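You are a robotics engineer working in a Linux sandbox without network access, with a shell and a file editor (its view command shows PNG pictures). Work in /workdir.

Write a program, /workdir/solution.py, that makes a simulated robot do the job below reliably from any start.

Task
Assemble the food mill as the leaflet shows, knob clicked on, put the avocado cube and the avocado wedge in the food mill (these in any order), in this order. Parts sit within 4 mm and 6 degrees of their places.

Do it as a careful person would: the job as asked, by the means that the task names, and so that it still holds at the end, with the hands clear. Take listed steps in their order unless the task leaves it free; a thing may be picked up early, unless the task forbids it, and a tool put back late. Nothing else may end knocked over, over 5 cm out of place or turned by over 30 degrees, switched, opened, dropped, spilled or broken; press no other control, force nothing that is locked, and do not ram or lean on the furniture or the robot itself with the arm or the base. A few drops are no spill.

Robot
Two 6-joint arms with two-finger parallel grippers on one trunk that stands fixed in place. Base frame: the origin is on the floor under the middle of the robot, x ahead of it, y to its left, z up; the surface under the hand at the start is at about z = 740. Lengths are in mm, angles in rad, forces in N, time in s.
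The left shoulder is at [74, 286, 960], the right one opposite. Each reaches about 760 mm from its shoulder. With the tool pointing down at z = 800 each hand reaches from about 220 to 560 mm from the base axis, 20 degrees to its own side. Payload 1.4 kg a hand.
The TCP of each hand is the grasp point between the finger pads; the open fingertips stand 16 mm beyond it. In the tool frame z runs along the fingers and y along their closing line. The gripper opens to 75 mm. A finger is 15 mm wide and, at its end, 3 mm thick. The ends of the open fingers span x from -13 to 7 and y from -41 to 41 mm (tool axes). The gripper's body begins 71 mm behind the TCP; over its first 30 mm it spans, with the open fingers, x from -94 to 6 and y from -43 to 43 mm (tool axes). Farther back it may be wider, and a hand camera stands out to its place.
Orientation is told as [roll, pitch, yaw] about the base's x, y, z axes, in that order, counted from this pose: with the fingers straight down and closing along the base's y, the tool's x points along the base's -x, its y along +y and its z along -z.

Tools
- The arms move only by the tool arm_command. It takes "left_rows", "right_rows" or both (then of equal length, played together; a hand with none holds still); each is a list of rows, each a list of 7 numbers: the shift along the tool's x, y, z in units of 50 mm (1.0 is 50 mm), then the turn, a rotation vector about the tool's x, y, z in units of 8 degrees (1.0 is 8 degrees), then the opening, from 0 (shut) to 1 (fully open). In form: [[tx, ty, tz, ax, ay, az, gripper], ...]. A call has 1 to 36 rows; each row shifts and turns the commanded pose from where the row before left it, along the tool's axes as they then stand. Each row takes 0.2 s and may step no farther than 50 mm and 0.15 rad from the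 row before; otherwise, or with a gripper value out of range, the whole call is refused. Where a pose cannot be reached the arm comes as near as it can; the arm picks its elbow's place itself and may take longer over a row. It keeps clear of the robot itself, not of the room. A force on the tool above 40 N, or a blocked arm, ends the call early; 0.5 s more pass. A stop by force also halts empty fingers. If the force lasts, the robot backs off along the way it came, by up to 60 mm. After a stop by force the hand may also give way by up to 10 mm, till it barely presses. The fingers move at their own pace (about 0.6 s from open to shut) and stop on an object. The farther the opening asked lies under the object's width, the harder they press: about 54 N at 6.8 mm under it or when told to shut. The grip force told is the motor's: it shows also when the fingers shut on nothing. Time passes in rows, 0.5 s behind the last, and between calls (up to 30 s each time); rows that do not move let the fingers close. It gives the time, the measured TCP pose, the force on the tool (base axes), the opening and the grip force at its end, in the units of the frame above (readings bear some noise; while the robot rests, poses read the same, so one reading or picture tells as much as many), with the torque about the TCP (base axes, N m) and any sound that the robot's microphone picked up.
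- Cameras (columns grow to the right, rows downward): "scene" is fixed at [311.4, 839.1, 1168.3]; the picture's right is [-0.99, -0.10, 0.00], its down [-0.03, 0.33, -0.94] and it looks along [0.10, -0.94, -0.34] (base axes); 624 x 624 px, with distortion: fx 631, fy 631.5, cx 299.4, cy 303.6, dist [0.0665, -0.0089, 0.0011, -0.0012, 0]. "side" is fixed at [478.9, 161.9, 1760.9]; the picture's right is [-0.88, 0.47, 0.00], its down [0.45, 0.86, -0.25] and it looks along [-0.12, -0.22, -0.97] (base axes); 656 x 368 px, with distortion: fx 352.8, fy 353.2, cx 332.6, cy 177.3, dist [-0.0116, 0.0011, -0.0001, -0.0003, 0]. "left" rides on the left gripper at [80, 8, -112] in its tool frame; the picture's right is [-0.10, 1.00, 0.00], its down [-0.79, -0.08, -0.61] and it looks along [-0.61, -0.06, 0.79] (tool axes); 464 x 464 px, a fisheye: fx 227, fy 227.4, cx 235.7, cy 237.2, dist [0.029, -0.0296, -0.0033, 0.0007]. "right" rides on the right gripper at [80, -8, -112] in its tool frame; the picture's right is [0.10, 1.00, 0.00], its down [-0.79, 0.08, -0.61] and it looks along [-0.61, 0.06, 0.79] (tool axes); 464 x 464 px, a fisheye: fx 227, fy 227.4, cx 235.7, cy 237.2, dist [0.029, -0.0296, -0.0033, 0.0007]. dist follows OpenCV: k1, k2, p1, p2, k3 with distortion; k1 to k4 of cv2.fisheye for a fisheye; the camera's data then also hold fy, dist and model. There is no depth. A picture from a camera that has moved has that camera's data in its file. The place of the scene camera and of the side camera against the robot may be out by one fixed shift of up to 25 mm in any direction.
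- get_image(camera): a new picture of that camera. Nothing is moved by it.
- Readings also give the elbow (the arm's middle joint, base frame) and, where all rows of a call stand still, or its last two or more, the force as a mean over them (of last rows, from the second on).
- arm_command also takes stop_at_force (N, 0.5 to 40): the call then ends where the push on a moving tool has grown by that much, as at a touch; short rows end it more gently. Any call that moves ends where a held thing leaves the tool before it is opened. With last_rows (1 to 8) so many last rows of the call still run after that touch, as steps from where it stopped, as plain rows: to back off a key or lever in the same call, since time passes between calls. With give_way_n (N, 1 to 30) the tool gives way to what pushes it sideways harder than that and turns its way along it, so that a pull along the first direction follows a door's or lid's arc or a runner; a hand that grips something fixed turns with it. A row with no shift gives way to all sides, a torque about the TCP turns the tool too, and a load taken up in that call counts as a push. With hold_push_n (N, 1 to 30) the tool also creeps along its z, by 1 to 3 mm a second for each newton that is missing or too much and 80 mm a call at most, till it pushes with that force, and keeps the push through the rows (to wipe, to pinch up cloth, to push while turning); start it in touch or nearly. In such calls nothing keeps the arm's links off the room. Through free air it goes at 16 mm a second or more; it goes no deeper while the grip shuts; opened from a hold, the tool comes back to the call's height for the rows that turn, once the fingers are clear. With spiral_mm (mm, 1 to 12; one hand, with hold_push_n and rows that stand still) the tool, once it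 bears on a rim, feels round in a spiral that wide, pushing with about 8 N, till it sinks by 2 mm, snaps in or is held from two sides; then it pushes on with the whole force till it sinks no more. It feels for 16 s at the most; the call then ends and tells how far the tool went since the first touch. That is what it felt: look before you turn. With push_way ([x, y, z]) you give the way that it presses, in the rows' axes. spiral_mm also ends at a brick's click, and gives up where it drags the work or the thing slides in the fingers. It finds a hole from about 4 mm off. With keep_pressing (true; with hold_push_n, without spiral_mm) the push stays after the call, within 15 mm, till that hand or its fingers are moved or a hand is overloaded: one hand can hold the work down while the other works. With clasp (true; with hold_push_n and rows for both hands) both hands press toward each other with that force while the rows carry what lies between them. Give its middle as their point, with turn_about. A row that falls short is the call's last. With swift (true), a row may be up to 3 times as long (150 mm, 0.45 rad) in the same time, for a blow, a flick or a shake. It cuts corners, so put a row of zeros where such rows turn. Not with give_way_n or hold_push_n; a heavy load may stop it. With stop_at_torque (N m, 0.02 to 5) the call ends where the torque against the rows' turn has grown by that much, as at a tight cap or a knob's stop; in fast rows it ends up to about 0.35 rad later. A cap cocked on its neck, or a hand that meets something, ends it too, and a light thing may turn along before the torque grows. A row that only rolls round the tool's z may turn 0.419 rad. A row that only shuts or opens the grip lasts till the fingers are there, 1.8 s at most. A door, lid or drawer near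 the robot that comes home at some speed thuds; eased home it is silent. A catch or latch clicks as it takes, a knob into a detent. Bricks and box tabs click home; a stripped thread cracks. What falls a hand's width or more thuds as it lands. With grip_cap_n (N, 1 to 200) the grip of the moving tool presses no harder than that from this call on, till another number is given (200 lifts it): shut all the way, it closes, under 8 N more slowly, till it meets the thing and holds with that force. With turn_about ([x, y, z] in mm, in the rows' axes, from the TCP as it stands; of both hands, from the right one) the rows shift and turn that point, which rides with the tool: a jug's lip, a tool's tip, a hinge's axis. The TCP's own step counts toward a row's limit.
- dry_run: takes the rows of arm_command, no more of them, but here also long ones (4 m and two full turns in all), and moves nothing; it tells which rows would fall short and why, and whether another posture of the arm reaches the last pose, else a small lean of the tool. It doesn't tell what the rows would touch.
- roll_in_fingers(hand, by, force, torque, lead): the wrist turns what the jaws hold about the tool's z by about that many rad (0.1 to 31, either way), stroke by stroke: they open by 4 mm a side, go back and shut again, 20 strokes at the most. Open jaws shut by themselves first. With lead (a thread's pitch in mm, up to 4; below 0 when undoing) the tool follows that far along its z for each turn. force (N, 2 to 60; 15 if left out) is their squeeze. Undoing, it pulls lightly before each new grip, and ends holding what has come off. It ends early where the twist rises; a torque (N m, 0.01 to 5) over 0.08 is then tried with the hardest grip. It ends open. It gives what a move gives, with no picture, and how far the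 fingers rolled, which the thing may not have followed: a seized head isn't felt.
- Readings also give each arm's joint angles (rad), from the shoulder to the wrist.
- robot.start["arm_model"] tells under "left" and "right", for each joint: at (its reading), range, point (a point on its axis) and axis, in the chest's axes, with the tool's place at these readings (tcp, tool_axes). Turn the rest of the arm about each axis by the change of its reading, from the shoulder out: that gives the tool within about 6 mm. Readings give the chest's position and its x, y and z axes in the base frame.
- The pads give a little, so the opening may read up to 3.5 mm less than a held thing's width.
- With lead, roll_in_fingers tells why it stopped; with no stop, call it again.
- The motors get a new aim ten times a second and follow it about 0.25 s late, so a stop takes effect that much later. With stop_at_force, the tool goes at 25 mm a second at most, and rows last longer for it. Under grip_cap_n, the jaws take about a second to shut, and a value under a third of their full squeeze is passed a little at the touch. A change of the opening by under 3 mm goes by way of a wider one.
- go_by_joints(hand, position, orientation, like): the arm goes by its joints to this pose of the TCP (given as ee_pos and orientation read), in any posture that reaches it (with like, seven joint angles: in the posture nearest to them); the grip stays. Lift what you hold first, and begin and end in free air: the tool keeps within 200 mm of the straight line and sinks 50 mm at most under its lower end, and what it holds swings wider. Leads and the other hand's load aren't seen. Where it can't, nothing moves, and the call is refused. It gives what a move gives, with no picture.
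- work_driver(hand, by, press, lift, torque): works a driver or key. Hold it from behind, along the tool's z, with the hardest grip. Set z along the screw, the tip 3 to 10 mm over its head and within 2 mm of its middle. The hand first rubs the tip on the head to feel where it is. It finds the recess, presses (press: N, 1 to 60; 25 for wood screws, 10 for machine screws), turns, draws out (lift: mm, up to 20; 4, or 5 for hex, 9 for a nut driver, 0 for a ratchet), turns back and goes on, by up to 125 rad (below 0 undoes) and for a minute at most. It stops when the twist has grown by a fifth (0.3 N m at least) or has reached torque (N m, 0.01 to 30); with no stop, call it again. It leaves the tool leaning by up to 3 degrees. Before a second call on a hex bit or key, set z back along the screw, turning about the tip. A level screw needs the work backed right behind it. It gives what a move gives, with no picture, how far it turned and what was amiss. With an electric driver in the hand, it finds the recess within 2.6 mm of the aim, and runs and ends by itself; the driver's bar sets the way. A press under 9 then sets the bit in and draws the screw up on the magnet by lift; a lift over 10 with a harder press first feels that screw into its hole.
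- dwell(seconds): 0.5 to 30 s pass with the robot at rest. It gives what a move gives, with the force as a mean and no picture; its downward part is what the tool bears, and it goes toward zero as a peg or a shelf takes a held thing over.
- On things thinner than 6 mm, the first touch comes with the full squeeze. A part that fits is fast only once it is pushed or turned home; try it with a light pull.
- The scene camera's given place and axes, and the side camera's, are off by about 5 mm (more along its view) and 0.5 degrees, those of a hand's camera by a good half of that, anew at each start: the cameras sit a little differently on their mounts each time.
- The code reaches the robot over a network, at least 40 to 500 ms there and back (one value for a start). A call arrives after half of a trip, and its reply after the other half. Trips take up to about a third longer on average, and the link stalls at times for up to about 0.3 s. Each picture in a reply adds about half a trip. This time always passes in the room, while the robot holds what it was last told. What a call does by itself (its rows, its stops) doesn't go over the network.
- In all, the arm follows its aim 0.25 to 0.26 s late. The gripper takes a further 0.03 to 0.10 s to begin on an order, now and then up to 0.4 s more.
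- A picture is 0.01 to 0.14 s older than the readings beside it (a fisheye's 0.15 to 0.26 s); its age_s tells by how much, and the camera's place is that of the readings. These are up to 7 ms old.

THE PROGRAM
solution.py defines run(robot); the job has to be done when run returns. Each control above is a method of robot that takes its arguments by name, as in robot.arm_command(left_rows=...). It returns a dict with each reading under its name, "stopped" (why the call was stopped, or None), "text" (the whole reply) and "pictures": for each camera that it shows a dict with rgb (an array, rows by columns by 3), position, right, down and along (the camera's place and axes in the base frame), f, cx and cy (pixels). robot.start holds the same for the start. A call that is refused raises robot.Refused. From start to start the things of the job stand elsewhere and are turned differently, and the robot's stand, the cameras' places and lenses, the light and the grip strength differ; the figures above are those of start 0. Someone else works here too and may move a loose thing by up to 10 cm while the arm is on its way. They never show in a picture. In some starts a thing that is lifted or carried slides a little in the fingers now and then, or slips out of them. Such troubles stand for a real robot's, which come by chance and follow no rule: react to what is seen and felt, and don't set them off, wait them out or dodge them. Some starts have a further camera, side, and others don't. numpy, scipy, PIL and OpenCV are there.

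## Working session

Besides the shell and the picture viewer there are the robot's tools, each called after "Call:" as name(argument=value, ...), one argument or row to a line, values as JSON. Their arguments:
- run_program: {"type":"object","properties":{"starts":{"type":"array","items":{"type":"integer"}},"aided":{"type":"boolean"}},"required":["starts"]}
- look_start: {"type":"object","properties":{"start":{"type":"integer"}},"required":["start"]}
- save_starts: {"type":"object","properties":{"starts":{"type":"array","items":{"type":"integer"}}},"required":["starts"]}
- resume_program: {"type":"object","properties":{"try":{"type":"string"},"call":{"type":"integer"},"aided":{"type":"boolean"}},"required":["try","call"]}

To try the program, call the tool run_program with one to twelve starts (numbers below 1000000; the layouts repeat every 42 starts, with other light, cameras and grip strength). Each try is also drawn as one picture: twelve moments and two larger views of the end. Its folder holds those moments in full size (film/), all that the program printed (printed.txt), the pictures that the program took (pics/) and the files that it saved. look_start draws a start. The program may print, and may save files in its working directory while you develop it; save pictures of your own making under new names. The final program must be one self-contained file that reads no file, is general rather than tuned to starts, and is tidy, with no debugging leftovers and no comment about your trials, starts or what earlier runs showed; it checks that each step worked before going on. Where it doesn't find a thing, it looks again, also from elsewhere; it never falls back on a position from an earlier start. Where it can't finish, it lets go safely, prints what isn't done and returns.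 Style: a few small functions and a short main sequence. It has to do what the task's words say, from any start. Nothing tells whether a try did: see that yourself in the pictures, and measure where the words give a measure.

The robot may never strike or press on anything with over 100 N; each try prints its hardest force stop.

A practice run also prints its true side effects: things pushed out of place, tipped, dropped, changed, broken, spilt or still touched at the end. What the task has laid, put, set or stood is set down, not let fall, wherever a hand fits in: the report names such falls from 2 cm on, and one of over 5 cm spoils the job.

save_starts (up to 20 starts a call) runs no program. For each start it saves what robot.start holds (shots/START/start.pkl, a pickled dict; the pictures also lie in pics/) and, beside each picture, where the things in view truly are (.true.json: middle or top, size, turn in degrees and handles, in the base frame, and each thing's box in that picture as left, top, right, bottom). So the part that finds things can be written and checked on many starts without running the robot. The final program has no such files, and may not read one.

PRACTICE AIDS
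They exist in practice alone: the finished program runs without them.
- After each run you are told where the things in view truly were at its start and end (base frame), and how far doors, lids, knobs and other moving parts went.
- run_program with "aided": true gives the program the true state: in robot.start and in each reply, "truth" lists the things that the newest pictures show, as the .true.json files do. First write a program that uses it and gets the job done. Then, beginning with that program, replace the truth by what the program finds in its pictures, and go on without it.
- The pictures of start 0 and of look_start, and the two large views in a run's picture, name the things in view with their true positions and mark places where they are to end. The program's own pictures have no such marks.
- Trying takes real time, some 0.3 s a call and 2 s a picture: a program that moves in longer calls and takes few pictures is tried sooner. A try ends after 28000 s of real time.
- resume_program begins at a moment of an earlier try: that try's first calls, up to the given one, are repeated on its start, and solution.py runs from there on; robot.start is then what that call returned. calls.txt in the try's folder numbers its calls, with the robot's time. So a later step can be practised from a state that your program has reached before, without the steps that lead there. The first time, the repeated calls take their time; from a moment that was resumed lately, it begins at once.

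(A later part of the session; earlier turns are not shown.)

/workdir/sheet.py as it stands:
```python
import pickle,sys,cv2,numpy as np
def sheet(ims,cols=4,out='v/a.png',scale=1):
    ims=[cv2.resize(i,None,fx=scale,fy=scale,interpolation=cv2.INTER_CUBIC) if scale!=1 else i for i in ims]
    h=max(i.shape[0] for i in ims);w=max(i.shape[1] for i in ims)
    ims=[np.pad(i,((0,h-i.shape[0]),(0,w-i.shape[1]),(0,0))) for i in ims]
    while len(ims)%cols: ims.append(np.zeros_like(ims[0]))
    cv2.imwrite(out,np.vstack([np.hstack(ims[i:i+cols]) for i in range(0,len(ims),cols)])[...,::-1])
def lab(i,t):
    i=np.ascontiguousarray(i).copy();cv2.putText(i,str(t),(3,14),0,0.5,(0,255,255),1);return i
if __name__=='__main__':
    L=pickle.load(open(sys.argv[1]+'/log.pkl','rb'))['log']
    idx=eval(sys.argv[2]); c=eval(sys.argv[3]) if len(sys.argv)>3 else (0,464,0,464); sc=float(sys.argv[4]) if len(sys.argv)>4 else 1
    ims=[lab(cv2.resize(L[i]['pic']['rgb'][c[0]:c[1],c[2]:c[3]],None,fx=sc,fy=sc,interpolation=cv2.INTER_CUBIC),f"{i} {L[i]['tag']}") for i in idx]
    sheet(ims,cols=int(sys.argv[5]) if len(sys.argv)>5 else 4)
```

```bash
cd /workdir && cat src/j_look.py; cat s.sh; cat lg.sh
```

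```text
# ---------------------------------------------------------------- looking

SURVEY = [  # for the left hand: x, y, heading, pitch, roll
    (300, 330, 0, -10, 0), (290, 120, -20, -10, 0), (430, 0, -40, 20, 0), (545, 40, -25, 30, 0),
    (550, 140, -15, 30, -80), (540, 360, 10, 22, 0), (400, 290, 70, 20, 0), (380, 380, -80, 20, 0)]
SURVEY_SHIFTS = [0, 30, -20] * 4
FIRM, LEVEL, TILTED = np.array([[0.3, 0.3, 0.3, 0.1, 0.1, 0.5], [4, 4, 1.5, 0.1, 0.1, 6], [4, 4, 3, 6, 6, 6]])
HELD = np.array([2, 0.4, 2, 0.7, 4, 0.7])


def tour(arms, shift):
    """Pictures from all over the counter, one arm after the other."""
    views = []
    for arm in arms:
        for x, y, *angles in SURVEY:
            heading, pitch, roll = np.radians(angles)
            arm.travel(pointing([x, -arm.side * (y + shift), 945], -arm.side * heading, pitch) @ spin('z', arm.side * roll))
            views.append(arm.look(0.8))
        arm.park()
    return views


def learn_camera(arm, views):
    """Where an arm's camera truly sits, and the counter's colour in it."""
    for view in views:
        mask_hands(view)
    arm.mount, arm.wood, arm.sight = find_mount(views[2:6]), wood_tone(views), views[0]
    for view in views:
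        view.correct(view.error)
        mask_hands(view, (view.tool, view.width))


def survey(arms, shift):
    """Look the counter over with the free hands. The first time, this also tells how far the joints are from their readings."""
    views, new = tour([arm for arm in arms if not arm.load], shift), [] if ATLAS.views else arms
    for arm in new:
        learn_camera(arm, [view for view in views if view.arm is arm])
    ATLAS.extend(views)
    for arm in new:
        arm.usual_offset = np.median([view.error for view in views if view.arm is arm], 0)
    return Volume(views)


def mill_parts():
    return [BASIN] + [step.thing for step in STEPS if step.done and step.base]


def locate_mill(volume):
    """Find the basin, or the hopper on it; what is in there has moved along."""
    placed = [BASIN] + [step.thing for step in STEPS if step.done]
    mark, frames = placed[:2][-1], [thing.frame for thing in placed]
    before = mark.frame
    for thing in THINGS:
        thing.frame = None
    found = find(mark, volume, [36 * (mark is HOPPER)], [before] * (before is not None))
    for thing, frame in zip(placed, frames):
        thing.frame = frame if found is None else found if thing is mark else found @ inv(before) @ frame


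def shows_in_hopper(thing, views):
    """Whether the views show avocado in the hopper besides any put there before. If so, this piece is taken to lie there."""
    places = DISC.frame[:3, 3] + grid(*[np.arange(-58, 59, 2)] * 2, [20])
    known = cKDTree(skins(step.thing for step in STEPS if step.done and not step.base)[:, :2])
    places = places[(norm(places - DISC.frame[:3, 3], axis=1) < 60) & (known.query(places[:, :2])[0] > 7)]
    seen = np.array([visible(view, places, depth_picture(view, skins(mill_parts()))) for view in views])
    green = np.array([sample(colours(view)[..., GREEN], view.project(places)) for view in views])
    places = places[np.sum(seen * green, 0) > 0.5 * seen.sum(0)]
    if len(places) < 40:
        return False
    across = np.linalg.eigh(np.cov(places[:, :2].T))[1][:, 0]
    thing.frame = pose(places.mean(0) - 12 * UP) @ spin('z', azimuth(across))
    return True


def locate(volume, holding):
    """Find the mill and, unless a hand is busy holding, all loose things. What doesn't show is left where it was last seen."""
    before = {thing: thing.frame for thing in THINGS}
    locate_mill(volume)
    for thing in [thing for thing in THINGS if thing.frame is None and not holding]:
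        hints = [before[thing]] * (before[thing] is not None)
        hints += [seat(step, azimuth(hint[:3, 0])) for hint in hints for step in STEPS if step.thing is thing and step.base in mill_parts()]
        floors = [0, 4, 12] * 2 + [42] * (STEPS[0].done and thing not in (CUBE, WEDGE))
        thing.frame = find(thing, volume, floors if thing.size < 70 else [0] + [36] * bool(hints), hints)
    step = next_step()
    if not step.base and step.thing.frame is None and not holding:
        step.done = shows_in_hopper(step.thing, volume.views)
    for thing in THINGS:
        if thing.frame is None and before[thing] is not None and (holding or thing.missed_at(before[thing]) < 2):
            thing.frame = before[thing]
        if thing.frame is None and thing not in (DISH, BOARD):
            raise Trouble(f'the {thing.name} is not in sight')
    if not holding:
        orient_knob(volume.views)
        CLUTTER.skin, CLUTTER.brink = clutter(volume, skins(THINGS)), counter_grid(3)[~volume.counter]


def cover(view, *but):
    """Points on all that may hide something in a view: the things and the other hand."""
    other = view.arm.other
    hand = np.vstack([finger_skins(other.width, 1.2), block([-94, -45, -100], [6, 45, -62])])
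    return np.vstack([obstacles(CLUTTER, *but), apply(other.tool, hand)])


def in_sight(thing, view):
    """Whether the other things leave a fair part of this one free in a view."""
    points = apply(thing.frame, thing.skin)
    free, whole = (visible(view, points, depth_picture(view, others)).sum() for others in (cover(view, thing), points[:0]))
    return free > 0.3 * whole


def best_move(things, views, moves, doubt=0.003):
    """The one of these moves that puts the things' outlines on the views' edges best; each mm costs this doubt."""
    centre = things[0].centre
    drift = norm(apply(moves, centre[None])[:, 0] - centre, axis=1) + norm(six(moves)[:, 3:], axis=1) / 2
    score = -doubt * len(views) * drift
    for view in views:
        depth, outlines = depth_picture(view, cover(view)), []
        for thing in things:
            points, ways, edges = np.hsplit(thing.outline(view, thing.frame), 3)
            outlines.append(np.hstack([apply(thing.frame, points), ways @ thing.frame[:3, :3].T, edges]))
        outline = np.vstack(outlines)
        outline = outline[visible(view, outline[:, :3], depth)]
        if len(outline) > 10:
            score += edge_score(view, moves, outline[::len(outline) // 150 + 1])
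    return moves[score.argmax()]


def shifts(way, reach):
    """Moves across a direction, up to this distance."""
    return pose(grid(*[np.arange(-reach, reach + 0.1, 1.5)] * 2) @ np.linalg.svd(way[None])[2][1:])


def anchor(views):
    """Learn from the surroundings in these views where their hands truly are."""
    ATLAS.extend(views)
    for view in views:
        view.arm.correct(view.error)


def relocate(view, move):
    """Take it that a view's hand truly is where this move brings it."""
    view.correct(inverse(view.arm.side, move @ view.tool) - view.q)
    view.arm.correct(view.error)


def observe(spreads, views, first=0):
    """Fit things, each with how far it may be off, and the views to each other; a held thing is off in the tool's axes.
    Gives the share of each thing's outline that showed where it should, in the views from first on."""
    things, count = list(spreads), len(spreads)
    holders = {view.arm.load: j for j, view in enumerate(views)}
    pivots = [views[holders[thing]].tool @ pose(PAD) if thing in holders else pose(thing.centre) for thing in things]
    centre, starts = things[0].centre, [inv(pivot) @ thing.frame for pivot, thing in zip(pivots, things)]

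    def drift(x, j):
        return about(centre, nudge(x[..., 6 * (count + j):][..., :6]))

    def moved(x, i):
        frame = pivots[i] @ nudge(x[..., 6 * i:6 * i + 6]) @ starts[i]
        return drift(x, holders[things[i]]) @ frame if things[i] in holders else frame

    spread = np.r_[np.ravel(list(spreads.values())), np.outer([view.play for view in views], [1, 1, 1, 0.12, 0.12, 0.12]).ravel()]
    x, hits, counts = fit(things, views, lambda x, i, j: inv(drift(x, j)) @ moved(x, i), spread, (5, 4, 3, 2, 1.5),
                          [cover(view, *things) for view in views])
    for j, view in enumerate(views):
        relocate(view, drift(x, j))
    for i, thing in enumerate(things):
        thing.frame = moved(x, i)
        if thing in holders:
            arm = views[holders[thing]].arm
            arm.hold = inv(arm.tool) @ thing.frame
    return dict(zip(things, (hits[:, first:].sum(1) + 1.5) / (counts[:, first:].sum(1) + 5)))
#!/bin/bash
./sm.sh "$@" | sed -E 's/; the commanded pose[^[]*//g; s/ T\[[^]]*\] y[-0-9]+ / /g; s/ \[[0-9]+\] SITS True \[[^]]*\]//g; s/ \[[0-9]+\] (LOWER|TEXT|GREEN)/ \1/g; s/heard: //; s/GRIP //; s/avocado //; s/True \[[^]]*\]/ok/' | awk '/^##/{printf "\n%s ",$2;next} NF{printf "%s| ",$0}' | sed -E 's/The mill is assembled and both pieces of avocado are in it/DONE/; s/ +/ /g'; echo
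#!/bin/bash
# lg.sh RUN [from] [to] : condensed log between call numbers
awk -v a=${2:-0} -v b=${3:-99999} '{n=substr($1,2)+0} $1!~/^\[/ || (n>=a && n<=b)' runs/$1/log.txt | sed 's/  */ /g; s/\[ /[/g' | cut -c1-${W:-200}
```

Call:
run_program(
  starts=[300,305,310,318,319,323,325,327,329,333],
)

```text
start 300: the program ran to its end; ended at 765 s after 436 calls; force stops 0; side effects: none; picture: runs/041_start300/film.png
truly, at the start (base frame, mm): yellow pudding basin middle [370.0, 111.0, 776.0], turned -96.0 degrees; mill hopper middle [413.0, 355.0, 774.0], turned 86.0 degrees; sieve disc middle [469.0, -81.0, 793.0], turned -95.0 degrees; crank paddle middle [310.0, -68.0, 800.0], turned -1.0 degrees; coil spring middle [370.0, -207.0, 750.0], turned 0.0 degrees; lock knob middle [207.0, -53.0, 749.0], turned 156.0 degrees; avocado cube middle [213.0, 95.0, 756.0], turned -84.0 degrees; food mill top [410.0, 317.0, 765.0], turned -4.0 degrees; avocado wedge middle [226.0, 38.0, 756.0], turned -72.0 degrees; oak peg board middle [299.0, -96.0, 757.0], turned -91.0 degrees; blue tasting dish middle [219.0, 66.0, 744.0], turned -78.0 degrees; condensed milk tin middle [247.0, -275.0, 773.0], turned -90.0 degrees; sprinkles jar middle [332.0, -275.0, 777.0], turned -90.0 degrees; chocolate tub middle [457.0, -197.0, 767.0], turned -90.0 degrees; vanilla bottle middle [410.0, -283.0, 781.0], turned -90.0 degrees; wafer box middle [490.0, -283.0, 780.0], turned -90.0 degrees
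truly, at the end (base frame, mm): yellow pudding basin middle [370.0, 111.0, 776.0], turned -96.0 degrees; mill hopper middle [400.0, 134.0, 810.0], turned 40.0 degrees; sieve disc middle [370.0, 111.0, 833.0], turned -142.0 degrees; crank paddle middle [377.0, 108.0, 834.0], turned -20.0 degrees; coil spring middle [369.0, 111.0, 865.0], turned 79.0 degrees; lock knob middle [370.0, 111.0, 885.0], turned -132.0 degrees; avocado cube middle [343.0, 78.0, 814.0], turned -132.0 degrees; food mill top [371.0, 110.0, 802.0], turned -50.0 degrees; avocado wedge middle [342.0, 120.0, 807.0], turned -15.0 degrees; brown carton left bottom flap middle [260.0, -415.0, 748.0], turned to 0.0 degrees (shut 90.0, open 0.0); sprinkles jar middle [332.0, -275.0, 777.0], turned -90.0 degrees; brown carton left wall middle [350.0, -415.0, 748.0], turned to 2.0 degrees (shut 90.0, open 0.0); condensed milk tin middle [247.0, -275.0, 773.0], turned -90.0 degrees; brown carton front bottom flap middle [256.0, -440.0, 742.0], turned to 0.0 degrees (shut 90.0, open 0.0); brown carton middle [350.0, -440.0, 742.0], turned -90.0 degrees; vanilla bottle middle [410.0, -283.0, 781.0], turned -90.0 degrees
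truly, parts that move: brown carton left bottom flap turns from 90 (shut) to 0 (open) degrees: 0 at the start, 0 to 0 on the way, 0 at the end; brown carton left wall turns from 90 (shut) to 0 (open) degrees: 2 at the start, 2 to 2 on the way, 2 at the end; brown carton front bottom flap turns from 90 (shut) to 0 (open) degrees: 0 at the start, 0 to 0 on the way, 0 at the end; brown carton left top flap turns from 90 (shut) to 0 (open) degrees: 0 at the start, 0 to 0 on the way, 0 at the end; brown carton front top flap turns from 90 (shut) to 0 (open) degrees: 0 at the start, 0 to 0 on the way, 0 at the end
Trouble: the right arm stopped: stopped in row 12 (right hand): the held thing left the tool; the commanded pose is now the measured one.
The mill is assembled and both pieces of avocado are in it.

start 305: the program ran to its end; ended at 776 s after 425 calls; force stops 0; side effects: none; picture: runs/041_start305/film.png
truly, at the start (base frame, mm): yellow pudding basin middle [428.0, -62.0, 776.0], turned -51.0 degrees; mill hopper middle [446.0, 188.0, 774.0], turned 101.0 degrees; sieve disc middle [535.0, -244.0, 793.0], turned -85.0 degrees; crank paddle middle [412.0, -234.0, 800.0], turned -5.0 degrees; coil spring middle [193.0, -208.0, 750.0], turned 39.0 degrees; lock knob middle [433.0, -394.0, 749.0], turned -149.0 degrees; avocado cube middle [281.0, -216.0, 756.0], turned -98.0 degrees; food mill top [454.0, 151.0, 765.0], turned 11.0 degrees; avocado wedge middle [278.0, -274.0, 756.0], turned -86.0 degrees; condensed milk tin middle [297.0, -475.0, 773.0], turned -90.0 degrees; sprinkles jar middle [382.0, -475.0, 777.0], turned -90.0 degrees; blue tasting dish middle [279.0, -245.0, 744.0], turned -92.0 degrees; oak peg board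 middle [400.0, -260.0, 757.0], turned -95.0 degrees; vanilla bottle middle [460.0, -483.0, 781.0], turned -90.0 degrees; chocolate tub middle [507.0, -397.0, 767.0], turned -90.0 degrees; wafer box middle [540.0, -483.0, 780.0], turned -90.0 degrees
truly, at the end (base frame, mm): yellow pudding basin middle [428.0, -62.0, 776.0], turned -51.0 degrees; mill hopper middle [404.0, -34.0, 810.0], turned 129.0 degrees; sieve disc middle [427.0, -64.0, 833.0], turned -70.0 degrees; crank paddle middle [425.0, -56.0, 834.0], turned 100.0 degrees; coil spring middle [427.0, -65.0, 865.0], turned -42.0 degrees; lock knob middle [427.0, -64.0, 885.0], turned -136.0 degrees; avocado cube middle [461.0, -73.0, 814.0], turned -113.0 degrees; food mill top [428.0, -63.0, 802.0], turned 39.0 degrees; avocado wedge middle [401.0, -71.0, 800.0], turned -152.0 degrees; condensed milk tin middle [297.0, -475.0, 773.0], turned -90.0 degrees; sprinkles jar middle [382.0, -475.0, 777.0], turned -90.0 degrees; vanilla bottle middle [460.0, -483.0, 781.0], turned -90.0 degrees; blue tasting dish middle [279.0, -245.0, 744.0], turned -92.0 degrees; can lid middle [430.0, 520.0, 752.0], turned -90.0 degrees; oak peg board middle [398.0, -261.0, 757.0], turned -94.0 degrees; churn bridge middle [505.0, 433.0, 759.0], turned 0.0 degrees
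truly, parts that move: brown carton left bottom flap turns from 90 (shut) to 0 (open) degrees: 0 at the start, 0 to 0 on the way, 0 at the end; brown carton left top flap turns from 90 (shut) to 0 (open) degrees: 0 at the start, 0 to 0 on the way, 0 at the end
Trouble: the left arm stopped: stopped in row 14 (left hand): the held thing left the tool; the commanded pose is now the measured one.
The mill is assembled and both pieces of avocado are in it.

start 310: the program ran to its end; ended at 794 s after 370 calls; force stops 0; side effects: none; picture: runs/041_start310/film.png
truly, at the start (base frame, mm): yellow pudding basin middle [418.0, 121.0, 776.0], turned -4.0 degrees; mill hopper middle [331.0, 345.0, 774.0], turned 77.0 degrees; sieve disc middle [482.0, -86.0, 793.0], turned -89.0 degrees; crank paddle middle [299.0, 152.0, 767.0], turned 84.0 degrees; coil spring middle [386.0, -238.0, 750.0], turned -164.0 degrees; lock knob middle [396.0, -140.0, 761.0], turned -85.0 degrees; avocado cube middle [251.0, -147.0, 756.0], turned 164.0 degrees; food mill top [322.0, 308.0, 765.0], turned -13.0 degrees; avocado wedge middle [194.0, -137.0, 756.0], turned 176.0 degrees; oak peg board middle [367.0, -129.0, 757.0], turned -89.0 degrees; blue tasting dish middle [222.0, -142.0, 744.0], turned 170.0 degrees; sprinkles jar middle [332.0, -325.0, 777.0], turned -90.0 degrees; condensed milk tin middle [247.0, -325.0, 773.0], turned -90.0 degrees; chocolate tub middle [457.0, -247.0, 767.0], turned -90.0 degrees; vanilla bottle middle [410.0, -333.0, 781.0], turned -90.0 degrees; wafer box middle [490.0, -333.0, 780.0], turned -90.0 degrees
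truly, at the end (base frame, mm): yellow pudding basin middle [419.0, 121.0, 776.0], turned -4.0 degrees; mill hopper middle [447.0, 144.0, 810.0], turned 39.0 degrees; sieve disc middle [419.0, 121.0, 833.0], turned -65.0 degrees; crank paddle middle [427.0, 120.0, 834.0], turned -1.0 degrees; coil spring middle [418.0, 120.0, 865.0], turned -91.0 degrees; lock knob middle [419.0, 121.0, 885.0], turned -14.0 degrees; avocado cube middle [406.0, 149.0, 801.0], turned -160.0 degrees; food mill top [418.0, 120.0, 802.0], turned -51.0 degrees; avocado wedge middle [389.0, 123.0, 807.0], turned -156.0 degrees; sprinkles jar middle [332.0, -325.0, 777.0], turned -90.0 degrees; condensed milk tin middle [247.0, -325.0, 773.0], turned -90.0 degrees; brown carton left bottom flap middle [260.0, -465.0, 748.0], turned to 0.0 degrees (shut 90.0, open 0.0); brown carton left wall middle [350.0, -465.0, 748.0], turned to 2.0 degrees (shut 90.0, open 0.0); vanilla bottle middle [410.0, -333.0, 781.0], turned -90.0 degrees; brown carton front bottom flap middle [256.0, -490.0, 742.0], turned to 0.0 degrees (shut 90.0, open 0.0); brown carton middle [350.0, -490.0, 742.0], turned -90.0 degrees
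truly, parts that move: brown carton left bottom flap turns from 90 (shut) to 0 (open) degrees: 0 at the start, 0 to 0 on the way, 0 at the end; brown carton left wall turns from 90 (shut) to 0 (open) degrees: 2 at the start, 2 to 2 on the way, 2 at the end; brown carton front bottom flap turns from 90 (shut) to 0 (open) degrees: 0 at the start, 0 to 0 on the way, 0 at the end; brown carton left top flap turns from 90 (shut) to 0 (open) degrees: 0 at the start, 0 to 0 on the way, 0 at the end; brown carton front top flap turns from 90 (shut) to 0 (open) degrees: 0 at the start, 0 to 0 on the way, 0 at the end
The mill is assembled and both pieces of avocado are in it.

start 318: the program ran to its end; ended at 924 s after 461 calls; force stops 0; side effects: none; picture: runs/041_start318/film.png
truly, at the start (base frame, mm): yellow pudding basin middle [465.0, 60.0, 776.0], turned -90.0 degrees; mill hopper middle [403.0, 234.0, 774.0], turned -177.0 degrees; sieve disc middle [594.0, -114.0, 793.0], turned -88.0 degrees; crank paddle middle [329.0, 97.0, 767.0], turned 88.0 degrees; coil spring middle [563.0, 39.0, 750.0], turned -113.0 degrees; lock knob middle [464.0, -107.0, 761.0], turned -43.0 degrees; avocado cube middle [330.0, -175.0, 756.0], turned 64.0 degrees; food mill top [440.0, 236.0, 765.0], turned 93.0 degrees; avocado wedge middle [350.0, -121.0, 756.0], turned 76.0 degrees; blue tasting dish middle [340.0, -148.0, 744.0], turned 70.0 degrees; oak peg board middle [465.0, -116.0, 757.0], turned -88.0 degrees; condensed milk tin middle [347.0, -325.0, 773.0], turned -90.0 degrees; sprinkles jar middle [432.0, -325.0, 777.0], turned -90.0 degrees; chocolate tub middle [557.0, -247.0, 767.0], turned -90.0 degrees; vanilla bottle middle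 [510.0, -333.0, 781.0], turned -90.0 degrees; wafer box middle [590.0, -333.0, 780.0], turned -90.0 degrees
truly, at the end (base frame, mm): yellow pudding basin middle [465.0, 60.0, 776.0], turned -90.0 degrees; mill hopper middle [465.0, 97.0, 810.0], turned 90.0 degrees; sieve disc middle [466.0, 59.0, 833.0], turned -70.0 degrees; crank paddle middle [474.0, 62.0, 834.0], turned 20.0 degrees; coil spring middle [467.0, 59.0, 865.0], turned -90.0 degrees; lock knob middle [466.0, 59.0, 885.0], turned -84.0 degrees; avocado cube middle [445.0, 81.0, 801.0], turned 63.0 degrees; food mill top [465.0, 59.0, 802.0], turned 0.0 degrees; avocado wedge middle [449.0, 33.0, 811.0], turned 59.0 degrees; condensed milk tin middle [347.0, -325.0, 773.0], turned -90.0 degrees; brown carton left bottom flap middle [360.0, -465.0, 748.0], turned to 0.0 degrees (shut 90.0, open 0.0); sprinkles jar middle [432.0, -325.0, 777.0], turned -90.0 degrees; brown carton front bottom flap middle [356.0, -490.0, 742.0], turned to 0.0 degrees (shut 90.0, open 0.0); brown carton left wall middle [450.0, -465.0, 748.0], turned to 2.0 degrees (shut 90.0, open 0.0); vanilla bottle middle [510.0, -333.0, 781.0], turned -90.0 degrees; brown carton back bottom flap middle [356.0, -640.0, 751.0], turned to 0.0 degrees (shut 90.0, open 0.0)
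truly, parts that move: brown carton left bottom flap turns from 90 (shut) to 0 (open) degrees: 0 at the start, 0 to 0 on the way, 0 at the end; brown carton front bottom flap turns from 90 (shut) to 0 (open) degrees: 0 at the start, 0 to 0 on the way, 0 at the end; brown carton left wall turns from 90 (shut) to 0 (open) degrees: 2 at the start, 2 to 2 on the way, 2 at the end; brown carton left top flap turns from 90 (shut) to 0 (open) degrees: 0 at the start, 0 to 0 on the way, 0 at the end; brown carton front top flap turns from 90 (shut) to 0 (open) degrees: 0 at the start, 0 to 0 on the way, 0 at the end; brown carton back bottom flap turns from 90 (shut) to 0 (open) degrees: 0 at the start, 0 to 0 on the way, 0 at the end
Trouble: the hopper is not where it was.
The mill is assembled and both pieces of avocado are in it.

start 319: the program ran to its end; ended at 655 s after 382 calls; force stops 0; side effects: none; picture: runs/041_start319/film.png
truly, at the start (base frame, mm): yellow pudding basin middle [435.0, 90.0, 776.0], turned 26.0 degrees; mill hopper middle [438.0, 328.0, 774.0], turned 91.0 degrees; sieve disc middle [215.0, 57.0, 793.0], turned 71.0 degrees; crank paddle middle [317.0, -185.0, 773.0], turned 119.0 degrees; coil spring middle [296.0, 81.0, 750.0], turned 118.0 degrees; lock knob middle [391.0, -239.0, 749.0], turned -43.0 degrees; avocado cube middle [186.0, -122.0, 756.0], turned 22.0 degrees; food mill top [439.0, 290.0, 765.0], turned 1.0 degrees; avocado wedge middle [238.0, -95.0, 756.0], turned 34.0 degrees; blue tasting dish middle [212.0, -109.0, 744.0], turned 28.0 degrees; oak peg board middle [350.0, -122.0, 757.0], turned -90.0 degrees; condensed milk tin middle [247.0, -325.0, 773.0], turned -90.0 degrees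; chocolate tub middle [457.0, -247.0, 767.0], turned -90.0 degrees; sprinkles jar middle [332.0, -325.0, 777.0], turned -90.0 degrees; vanilla bottle middle [410.0, -333.0, 781.0], turned -90.0 degrees; food mill leaflet middle [667.0, 29.0, 873.0], turned -87.0 degrees
truly, at the end (base frame, mm): yellow pudding basin middle [435.0, 90.0, 776.0], turned 26.0 degrees; mill hopper middle [465.0, 114.0, 810.0], turned 40.0 degrees; sieve disc middle [437.0, 90.0, 833.0], turned 46.0 degrees; crank paddle middle [441.0, 97.0, 834.0], turned 60.0 degrees; coil spring middle [438.0, 90.0, 865.0], turned 175.0 degrees; lock knob middle [437.0, 90.0, 885.0], turned 17.0 degrees; avocado cube middle [440.0, 51.0, 812.0], turned 111.0 degrees; food mill top [436.0, 90.0, 802.0], turned -50.0 degrees; avocado wedge middle [402.0, 80.0, 801.0], turned 60.0 degrees; sprinkles jar middle [332.0, -325.0, 777.0], turned -90.0 degrees; condensed milk tin middle [247.0, -325.0, 773.0], turned -90.0 degrees; brown carton left bottom flap middle [260.0, -465.0, 748.0], turned to 0.0 degrees (shut 90.0, open 0.0); vanilla bottle middle [410.0, -333.0, 781.0], turned -90.0 degrees; brown carton left wall middle [350.0, -465.0, 748.0], turned to 2.0 degrees (shut 90.0, open 0.0); brown carton front bottom flap middle [256.0, -490.0, 742.0], turned to 0.0 degrees (shut 90.0, open 0.0); brown carton middle [350.0, -490.0, 742.0], turned -90.0 degrees
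truly, parts that move: brown carton left bottom flap turns from 90 (shut) to 0 (open) degrees: 0 at the start, 0 to 0 on the way, 0 at the end; brown carton left wall turns from 90 (shut) to 0 (open) degrees: 2 at the start, 2 to 2 on the way, 2 at the end; brown carton front bottom flap turns from 90 (shut) to 0 (open) degrees: 0 at the start, 0 to 0 on the way, 0 at the end; brown carton left top flap turns from 90 (shut) to 0 (open) degrees: 0 at the start, 0 to 0 on the way, 0 at the end; brown carton front top flap turns from 90 (shut) to 0 (open) degrees: 0 at the start, 0 to 0 on the way, 0 at the end
The mill is assembled and both pieces of avocado are in it.

start 323: the program ran to its end; ended at 601 s after 375 calls; force stops 0; side effects: none; picture: runs/041_start323/film.png
truly, at the start (base frame, mm): yellow pudding basin middle [359.0, 77.0, 776.0], turned -104.0 degrees; mill hopper middle [380.0, 332.0, 774.0], turned -119.0 degrees; sieve disc middle [497.0, -116.0, 793.0], turned -75.0 degrees; crank paddle middle [363.0, -104.0, 800.0], turned 5.0 degrees; coil spring middle [228.0, -221.0, 750.0], turned -160.0 degrees; lock knob middle [237.0, -15.0, 749.0], turned -16.0 degrees; avocado cube middle [217.0, -94.0, 756.0], turned -97.0 degrees; food mill top [398.0, 365.0, 765.0], turned 151.0 degrees; avocado wedge middle [216.0, -152.0, 756.0], turned -85.0 degrees; oak peg board middle [355.0, -133.0, 757.0], turned -85.0 degrees; blue tasting dish middle [217.0, -123.0, 744.0], turned -91.0 degrees; sprinkles jar middle [332.0, -325.0, 777.0], turned -90.0 degrees; condensed milk tin middle [247.0, -325.0, 773.0], turned -90.0 degrees; chocolate tub middle [457.0, -247.0, 767.0], turned -90.0 degrees; vanilla bottle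 middle [410.0, -333.0, 781.0], turned -90.0 degrees; wafer box middle [490.0, -333.0, 780.0], turned -90.0 degrees
truly, at the end (base frame, mm): yellow pudding basin middle [359.0, 77.0, 776.0], turned -104.0 degrees; mill hopper middle [351.0, 113.0, 810.0], turned 103.0 degrees; sieve disc middle [360.0, 77.0, 833.0], turned -51.0 degrees; crank paddle middle [361.0, 85.0, 834.0], turned 77.0 degrees; coil spring middle [359.0, 77.0, 865.0], turned -60.0 degrees; lock knob middle [360.0, 77.0, 885.0], turned 5.0 degrees; avocado cube middle [338.0, 48.0, 808.0], turned -47.0 degrees; food mill top [360.0, 76.0, 802.0], turned 13.0 degrees; avocado wedge middle [337.0, 87.0, 799.0], turned 5.0 degrees; sprinkles jar middle [332.0, -325.0, 777.0], turned -90.0 degrees; condensed milk tin middle [247.0, -325.0, 773.0], turned -90.0 degrees; vanilla bottle middle [410.0, -333.0, 781.0], turned -90.0 degrees; brown carton left wall middle [350.0, -465.0, 748.0], turned to 2.0 degrees (shut 90.0, open 0.0); brown carton left bottom flap middle [260.0, -465.0, 748.0], turned to 0.0 degrees (shut 90.0, open 0.0); brown carton middle [350.0, -490.0, 742.0], turned -90.0 degrees; brown carton front bottom flap middle [256.0, -490.0, 742.0], turned to 0.0 degrees (shut 90.0, open 0.0)
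truly, parts that move: brown carton left bottom flap turns from 90 (shut) to 0 (open) degrees: 0 at the start, 0 to 0 on the way, 0 at the end; brown carton left wall turns from 90 (shut) to 0 (open) degrees: 2 at the start, 2 to 2 on the way, 2 at the end; brown carton front bottom flap turns from 90 (shut) to 0 (open) degrees: 0 at the start, 0 to 0 on the way, 0 at the end; brown carton left top flap turns from 90 (shut) to 0 (open) degrees: 0 at the start, 0 to 0 on the way, 0 at the end; brown carton front top flap turns from 90 (shut) to 0 (open) degrees: 0 at the start, 0 to 0 on the way, 0 at the end
The mill is assembled and both pieces of avocado are in it.

start 325: the program ran to its end; ended at 1650 s after 1133 calls; force stops 0; side effects: none; picture: runs/041_start325/film.png
truly, at the start (base frame, mm): yellow pudding basin middle [319.0, 31.0, 776.0], turned -1.0 degrees; mill hopper middle [396.0, 209.0, 774.0], turned 7.0 degrees; sieve disc middle [580.0, -141.0, 793.0], turned -91.0 degrees; crank paddle middle [319.0, -255.0, 767.0], turned 3.0 degrees; coil spring middle [462.0, -206.0, 762.0], turned 160.0 degrees; lock knob middle [440.0, -61.0, 749.0], turned 155.0 degrees; avocado cube middle [553.0, 41.0, 756.0], turned -157.0 degrees; food mill top [358.0, 205.0, 765.0], turned -83.0 degrees; avocado wedge middle [503.0, 13.0, 756.0], turned -145.0 degrees; oak peg board middle [453.0, -209.0, 757.0], turned -98.0 degrees; condensed milk tin middle [347.0, -375.0, 773.0], turned -90.0 degrees; blue tasting dish middle [528.0, 27.0, 744.0], turned -151.0 degrees; sprinkles jar middle [432.0, -375.0, 777.0], turned -90.0 degrees; chocolate tub middle [557.0, -297.0, 767.0], turned -90.0 degrees; vanilla bottle middle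 [510.0, -383.0, 781.0], turned -90.0 degrees; wafer box middle [590.0, -383.0, 780.0], turned -90.0 degrees
truly, at the end (base frame, mm): yellow pudding basin middle [319.0, 31.0, 776.0], turned -1.0 degrees; mill hopper middle [296.0, 1.0, 810.0], turned -130.0 degrees; sieve disc middle [319.0, 30.0, 833.0], turned -25.0 degrees; crank paddle middle [320.0, 39.0, 834.0], turned 79.0 degrees; coil spring middle [338.0, -169.0, 750.0], turned -168.0 degrees; lock knob middle [440.0, -61.0, 749.0], turned 155.0 degrees; avocado cube middle [553.0, 41.0, 756.0], turned -157.0 degrees; food mill top [320.0, 31.0, 802.0], turned 140.0 degrees; avocado wedge middle [503.0, 13.0, 756.0], turned -145.0 degrees; condensed milk tin middle [347.0, -375.0, 773.0], turned -90.0 degrees; sprinkles jar middle [432.0, -375.0, 777.0], turned -90.0 degrees; brown carton left bottom flap middle [360.0, -515.0, 748.0], turned to 0.0 degrees (shut 90.0, open 0.0); brown carton front bottom flap middle [356.0, -540.0, 742.0], turned to 0.0 degrees (shut 90.0, open 0.0); vanilla bottle middle [510.0, -383.0, 781.0], turned -90.0 degrees; brown carton left wall middle [450.0, -515.0, 748.0], turned to 2.0 degrees (shut 90.0, open 0.0); brown carton middle [450.0, -540.0, 742.0], turned -90.0 degrees
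truly, parts that move: brown carton left bottom flap turns from 90 (shut) to 0 (open) degrees: 0 at the start, 0 to 0 on the way, 0 at the end; brown carton front bottom flap turns from 90 (shut) to 0 (open) degrees: 0 at the start, 0 to 0 on the way, 0 at the end; brown carton left wall turns from 90 (shut) to 0 (open) degrees: 2 at the start, 2 to 2 on the way, 2 at the end; brown carton left top flap turns from 90 (shut) to 0 (open) degrees: 0 at the start, 0 to 0 on the way, 0 at the end
Trouble: the spring does not go home.
Trouble: the spring does not go home.
Trouble: the spring does not go home.
Trouble: the spring does not go home.
Trouble: the spring does not go home.
Trouble: the spring does not go home.
Trouble: the spring does not go home.
Trouble: the spring does not go home.
Trouble: the spring does not go home.
Trouble: the spring does not go home.
Trouble: the spring does not go home.
Trouble: the spring does not go home.
Not done: spring, knob, avocado wedge, avocado cube

start 327: the program ran to its end; ended at 712 s after 371 calls; force stops 0; side effects: none; picture: runs/041_start327/film.png
truly, at the start (base frame, mm): yellow pudding basin middle [386.0, -99.0, 776.0], turned 171.0 degrees; mill hopper middle [354.0, 143.0, 774.0], turned -130.0 degrees; sieve disc middle [532.0, -210.0, 793.0], turned -94.0 degrees; crank paddle middle [408.0, -288.0, 800.0], turned -16.0 degrees; coil spring middle [384.0, -375.0, 762.0], turned -90.0 degrees; lock knob middle [263.0, -115.0, 749.0], turned -2.0 degrees; avocado cube middle [270.0, -285.0, 756.0], turned -99.0 degrees; food mill top [379.0, 172.0, 765.0], turned 140.0 degrees; avocado wedge middle [267.0, -343.0, 756.0], turned -87.0 degrees; blue tasting dish middle [268.0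, -314.0, 744.0], turned -93.0 degrees; condensed milk tin middle [297.0, -475.0, 773.0], turned -90.0 degrees; oak peg board middle [390.0, -312.0, 757.0], turned -106.0 degrees; sprinkles jar middle [382.0, -475.0, 777.0], turned -90.0 degrees; vanilla bottle middle [460.0, -483.0, 781.0], turned -90.0 degrees; chocolate tub middle [507.0, -397.0, 767.0], turned -90.0 degrees; brown carton left bottom flap middle [310.0, -615.0, 748.0], turned to 0.0 degrees (shut 90.0, open 0.0)
truly, at the end (base frame, mm): yellow pudding basin middle [386.0, -99.0, 776.0], turned 171.0 degrees; mill hopper middle [366.0, -66.0, 810.0], turned 121.0 degrees; sieve disc middle [387.0, -99.0, 833.0], turned -127.0 degrees; crank paddle middle [394.0, -96.0, 834.0], turned 31.0 degrees; coil spring middle [387.0, -101.0, 865.0], turned -19.0 degrees; lock knob middle [387.0, -99.0, 885.0], turned 9.0 degrees; avocado cube middle [366.0, -126.0, 808.0], turned -44.0 degrees; food mill top [386.0, -98.0, 802.0], turned 31.0 degrees; avocado wedge middle [356.0, -90.0, 802.0], turned 178.0 degrees; condensed milk tin middle [297.0, -475.0, 773.0], turned -90.0 degrees; sprinkles jar middle [382.0, -475.0, 777.0], turned -90.0 degrees; blue tasting dish middle [268.0, -314.0, 744.0], turned -93.0 degrees; oak peg board middle [389.0, -312.0, 757.0], turned -106.0 degrees; vanilla bottle middle [460.0, -483.0, 781.0], turned -90.0 degrees; can lid middle [430.0, 520.0, 752.0], turned -90.0 degrees; chocolate tub middle [507.0, -397.0, 767.0], turned -90.0 degrees
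truly, parts that move: brown carton left bottom flap turns from 90 (shut) to 0 (open) degrees: 0 at the start, 0 to 0 on the way, 0 at the end
The mill is assembled and both pieces of avocado are in it.

start 329: the program ran to its end; ended at 633 s after 370 calls; force stops 0; side effects: none; picture: runs/041_start329/film.png
truly, at the start (base frame, mm): yellow pudding basin middle [495.0, -67.0, 776.0], turned -95.0 degrees; mill hopper middle [443.0, 151.0, 774.0], turned 97.0 degrees; sieve disc middle [643.0, -175.0, 793.0], turned -99.0 degrees; crank paddle middle [473.0, -214.0, 800.0], turned -7.0 degrees; coil spring middle [529.0, -374.0, 750.0], turned 10.0 degrees; lock knob middle [678.0, -45.0, 749.0], turned -163.0 degrees; avocado cube middle [344.0, -284.0, 756.0], turned -104.0 degrees; food mill top [447.0, 114.0, 765.0], turned 7.0 degrees; avocado wedge middle [335.0, -342.0, 756.0], turned -92.0 degrees; blue tasting dish middle [339.0, -313.0, 744.0], turned -98.0 degrees; oak peg board middle [459.0, -241.0, 757.0], turned -97.0 degrees; condensed milk tin middle [397.0, -475.0, 773.0], turned -90.0 degrees; sprinkles jar middle [482.0, -475.0, 777.0], turned -90.0 degrees; can lid middle [530.0, 520.0, 752.0], turned -90.0 degrees; churn bridge middle [605.0, 433.0, 759.0], turned 0.0 degrees; chocolate tub middle [607.0, -397.0, 767.0], turned -90.0 degrees
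truly, at the end (base frame, mm): yellow pudding basin middle [495.0, -67.0, 776.0], turned -95.0 degrees; mill hopper middle [466.0, -42.0, 810.0], turned 140.0 degrees; sieve disc middle [495.0, -66.0, 833.0], turned -87.0 degrees; crank paddle middle [503.0, -64.0, 834.0], turned 19.0 degrees; coil spring middle [494.0, -66.0, 865.0], turned 50.0 degrees; lock knob middle [495.0, -66.0, 885.0], turned 149.0 degrees; avocado cube middle [481.0, -95.0, 812.0], turned -34.0 degrees; food mill top [495.0, -67.0, 802.0], turned 50.0 degrees; avocado wedge middle [464.0, -64.0, 804.0], turned -171.0 degrees; condensed milk tin middle [397.0, -475.0, 773.0], turned -90.0 degrees; blue tasting dish middle [339.0, -313.0, 744.0], turned -98.0 degrees; sprinkles jar middle [482.0, -475.0, 777.0], turned -90.0 degrees; oak peg board middle [458.0, -241.0, 757.0], turned -96.0 degrees; brown carton left bottom flap middle [410.0, -615.0, 748.0], turned to 0.0 degrees (shut 90.0, open 0.0); vanilla bottle middle [560.0, -483.0, 781.0], turned -90.0 degrees; can lid middle [530.0, 520.0, 752.0], turned -90.0 degrees
truly, parts that move: brown carton left bottom flap turns from 90 (shut) to 0 (open) degrees: 0 at the start, 0 to 0 on the way, 0 at the end; brown carton front bottom flap turns from 90 (shut) to 0 (open) degrees: 0 at the start, 0 to 0 on the way, 0 at the end
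The mill is assembled and both pieces of avocado are in it.

start 333: the program ran to its end; ended at 729 s after 430 calls; force stops 0; side effects: none; picture: runs/041_start333/film.png
truly, at the start (base frame, mm): yellow pudding basin middle [423.0, 31.0, 776.0], turned -169.0 degrees; mill hopper middle [331.0, 226.0, 774.0], turned 171.0 degrees; sieve disc middle [488.0, -143.0, 793.0], turned -98.0 degrees; crank paddle middle [252.0, -243.0, 767.0], turned 79.0 degrees; coil spring middle [467.0, -222.0, 750.0], turned -95.0 degrees; lock knob middle [304.0, -25.0, 749.0], turned -125.0 degrees; avocado cube middle [226.0, 65.0, 756.0], turned -109.0 degrees; food mill top [369.0, 220.0, 765.0], turned 81.0 degrees; avocado wedge middle [213.0, 8.0, 756.0], turned -97.0 degrees; oak peg board middle [350.0, -172.0, 757.0], turned -90.0 degrees; blue tasting dish middle [220.0, 36.0, 744.0], turned -103.0 degrees; chocolate tub middle [457.0, -297.0, 767.0], turned -90.0 degrees; sprinkles jar middle [332.0, -375.0, 777.0], turned -90.0 degrees; condensed milk tin middle [247.0, -375.0, 773.0], turned -90.0 degrees; vanilla bottle middle [410.0, -383.0, 781.0], turned -90.0 degrees; wafer box middle [490.0, -383.0, 780.0], turned -90.0 degrees
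truly, at the end (base frame, mm): yellow pudding basin middle [423.0, 31.0, 776.0], turned -169.0 degrees; mill hopper middle [406.0, 64.0, 810.0], turned 116.0 degrees; sieve disc middle [423.0, 29.0, 833.0], turned -84.0 degrees; crank paddle middle [431.0, 31.0, 834.0], turned 16.0 degrees; coil spring middle [423.0, 28.0, 865.0], turned -46.0 degrees; lock knob middle [423.0, 29.0, 885.0], turned -145.0 degrees; avocado cube middle [424.0, 56.0, 797.0], turned -157.0 degrees; food mill top [423.0, 30.0, 802.0], turned 26.0 degrees; avocado wedge middle [394.0, 29.0, 806.0], turned -151.0 degrees; condensed milk tin middle [247.0, -375.0, 773.0], turned -90.0 degrees; sprinkles jar middle [332.0, -375.0, 777.0], turned -90.0 degrees; vanilla bottle middle [410.0, -383.0, 781.0], turned -90.0 degrees; brown carton left bottom flap middle [260.0, -515.0, 748.0], turned to 0.0 degrees (shut 90.0, open 0.0); brown carton left wall middle [350.0, -515.0, 748.0], turned to 2.0 degrees (shut 90.0, open 0.0); brown carton front bottom flap middle [256.0, -540.0, 742.0], turned to 0.0 degrees (shut 90.0, open 0.0); brown carton middle [350.0, -540.0, 742.0], turned -90.0 degrees
truly, parts that move: brown carton left bottom flap turns from 90 (shut) to 0 (open) degrees: 0 at the start, 0 to 0 on the way, 0 at the end; brown carton left wall turns from 90 (shut) to 0 (open) degrees: 2 at the start, 2 to 2 on the way, 2 at the end; brown carton front bottom flap turns from 90 (shut) to 0 (open) degrees: 0 at the start, 0 to 0 on the way, 0 at the end; brown carton left top flap turns from 90 (shut) to 0 (open) degrees: 0 at the start, 0 to 0 on the way, 0 at the end; brown carton front top flap turns from 90 (shut) to 0 (open) degrees: 0 at the start, 0 to 0 on the way, 0 at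 the end
Trouble: the hopper is not where it was.
The mill is assembled and both pieces of avocado are in it.
```

```bash
cd /workdir && cp solution.py sol_041.py && ls runs/041_start325 && ls runs/041_start325/pics | wc -l && cat replay.py pv.py && head -30 runs/041_start325/calls.txt | cut -c1-200
```

```text
calls.txt
film
film.png
pics
printed.txt
solution.py
904
"""replay.py RUN lastcall [stops]: run the dev build on a finished try's pictures"""
import sys,os,json,glob,subprocess
sys.path.insert(0,'/workdir')
from pv import index
run_,last=sys.argv[1],int(sys.argv[2]);stops=eval(sys.argv[3]) if len(sys.argv)>3 else []
ix=index(run_)[0];ix={k:'/workdir/'+v for k,v in ix.items()}
os.makedirs(f'/workdir/runs/rp_{run_}',exist_ok=True);os.chdir(f'/workdir/runs/rp_{run_}')
exec('\n\n'.join(open(f).read() for f in sorted(glob.glob(f'/workdir/{os.environ.get("SRC","src")}/*.py')))+'\n'+open('/workdir/dbg.py').read())
def pic(f): return dict(json.load(open(f[:-3]+'json')),rgb=cv2.imread(f)[...,::-1].copy())
STATED={'left':None,'right':None}
class End(BaseException): pass
class Robot:
    class Refused(Exception): pass
    def __init__(s):
        s.todo=sorted(ix);s.at=0;s.w={'left':75.,'right':75.};s.tool={};s.mount={}
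        P={n:pic(f'/workdir/runs/{run_}/pics/000_{n}.png') for n in s.w}
        for n,sg in(('left',1),('right',-1)):
            s.mount[n]=picture_frame(dict(position=[80,8*sg,-112],right=[-.1*sg,1,0],down=[-.79,-.08*sg,-.61],along=[-.61,-.06*sg,.79]))
            s.tool[n]=picture_frame(P[n])@inv(s.mount[n])
        s.start=dict(s.reply(),pictures=P)
    def reply(s,**k):
        r=dict(stopped=None,text='',t=s.at);r.update(k)
        for n,T in s.tool.items():
            r.update({n+'_ee_pos':T[:3,3],n+'_orientation':Rotation.from_matrix((T@spin('y',np.pi))[:3,:3]).as_euler('xyz'),n+'_width':s.w[n],n+'_joint angles':[0]*7,n+'_wrist_force':[0,0,0],n+'_finger_force':0})
        return r
    def dwell(s,**k): return s.reply()
    def go_by_joints(s,**k): return s.reply()
    def dry_run(s,**k): return s.reply()
    def arm_command(s,**k):
        n='left' if 'left_rows' in k else 'right';arm=D.arms[n=='right'];T=arm.aim
        for r in k[n+'_rows']: T=T@nudge(np.array(r[:6])*[50,50,50,8,8,8])
        s.tool[n]=T;o=r[6]*75
        s.w[n]=o if o else {HOPPER:21.5,DISC:6.5,PADDLE:17,SPRING:14,KNOB:22}.get(next_step().thing,24)
        if stops and s.at>=stops[0] and len(k[n+'_rows'])>12:
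            stops.pop(0);s.w[n]=0;return s.reply(stopped='left the tool')
        return s.reply(heard='snap')
    def get_image(s,camera):
        s.at=s.todo.pop(0)
        if s.at>last: raise End
        if camera not in os.path.basename(ix[s.at]): note('DIVERGED');raise End
        p=pic(ix[s.at]);s.tool[camera]=picture_frame(p)@inv(s.mount[camera]);D.n=s.at-1
        return s.reply(pictures={camera:p})
SURVEY_SHIFTS=[0,30,-20]*4
try: run(Robot())
except End: pass
import sys,glob,os,cv2,numpy as np
from sheet import sheet,lab
def index(run):
    calls=[int(l.split()[0]) for l in open(f'runs/{run}/calls.txt') if 'get_image' in l]
    fs=sorted([f for f in glob.glob(f'runs/{run}/pics/*.png') if not os.path.basename(f).startswith('000')],key=lambda f:int(os.path.basename(f).split('_')[0]))
    return dict(zip(calls,fs)),len(calls),len(fs)
if __name__=='__main__':
    ix,a,b=index(sys.argv[1]);print(a,b)
    c=eval(sys.argv[3]) if len(sys.argv)>3 else (0,464,0,464); sc=float(sys.argv[4]) if len(sys.argv)>4 else 1
    ims=[lab(cv2.resize(cv2.imread(ix[i])[c[0]:c[1],c[2]:c[3],::-1],None,fx=sc,fy=sc,interpolation=cv2.INTER_CUBIC),f'{i} {os.path.basename(ix[i])}') for i in eval(sys.argv[2]) if i in ix]
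    sheet(ims,cols=int(sys.argv[5]) if len(sys.argv)>5 else 4)
1 1.6 s dwell
2 5.2 s arm_command
3 6.9 s arm_command
4 7.7 s go_by_joints
5 9.2 s dwell
6 12.8 s arm_command
7 14.6 s arm_command
8 15.3 s go_by_joints
9 18.1 s arm_command
10 18.1 s get_image
11 21.4 s arm_command
12 21.4 s get_image
13 24.4 s arm_command
14 24.4 s get_image
15 27.1 s arm_command
16 27.1 s get_image
17 31.1 s arm_command
18 31.2 s get_image
19 36.2 s arm_command
20 36.2 s get_image
21 40.0 s arm_command
22 40.1 s get_image
23 46.7 s arm_command
24 46.7 s get_image
25 51.8 s arm_command
26 53.5 s arm_command
27 56.3 s arm_command
28 56.3 s get_image
29 59.5 s arm_command
30 59.6 s get_image
```

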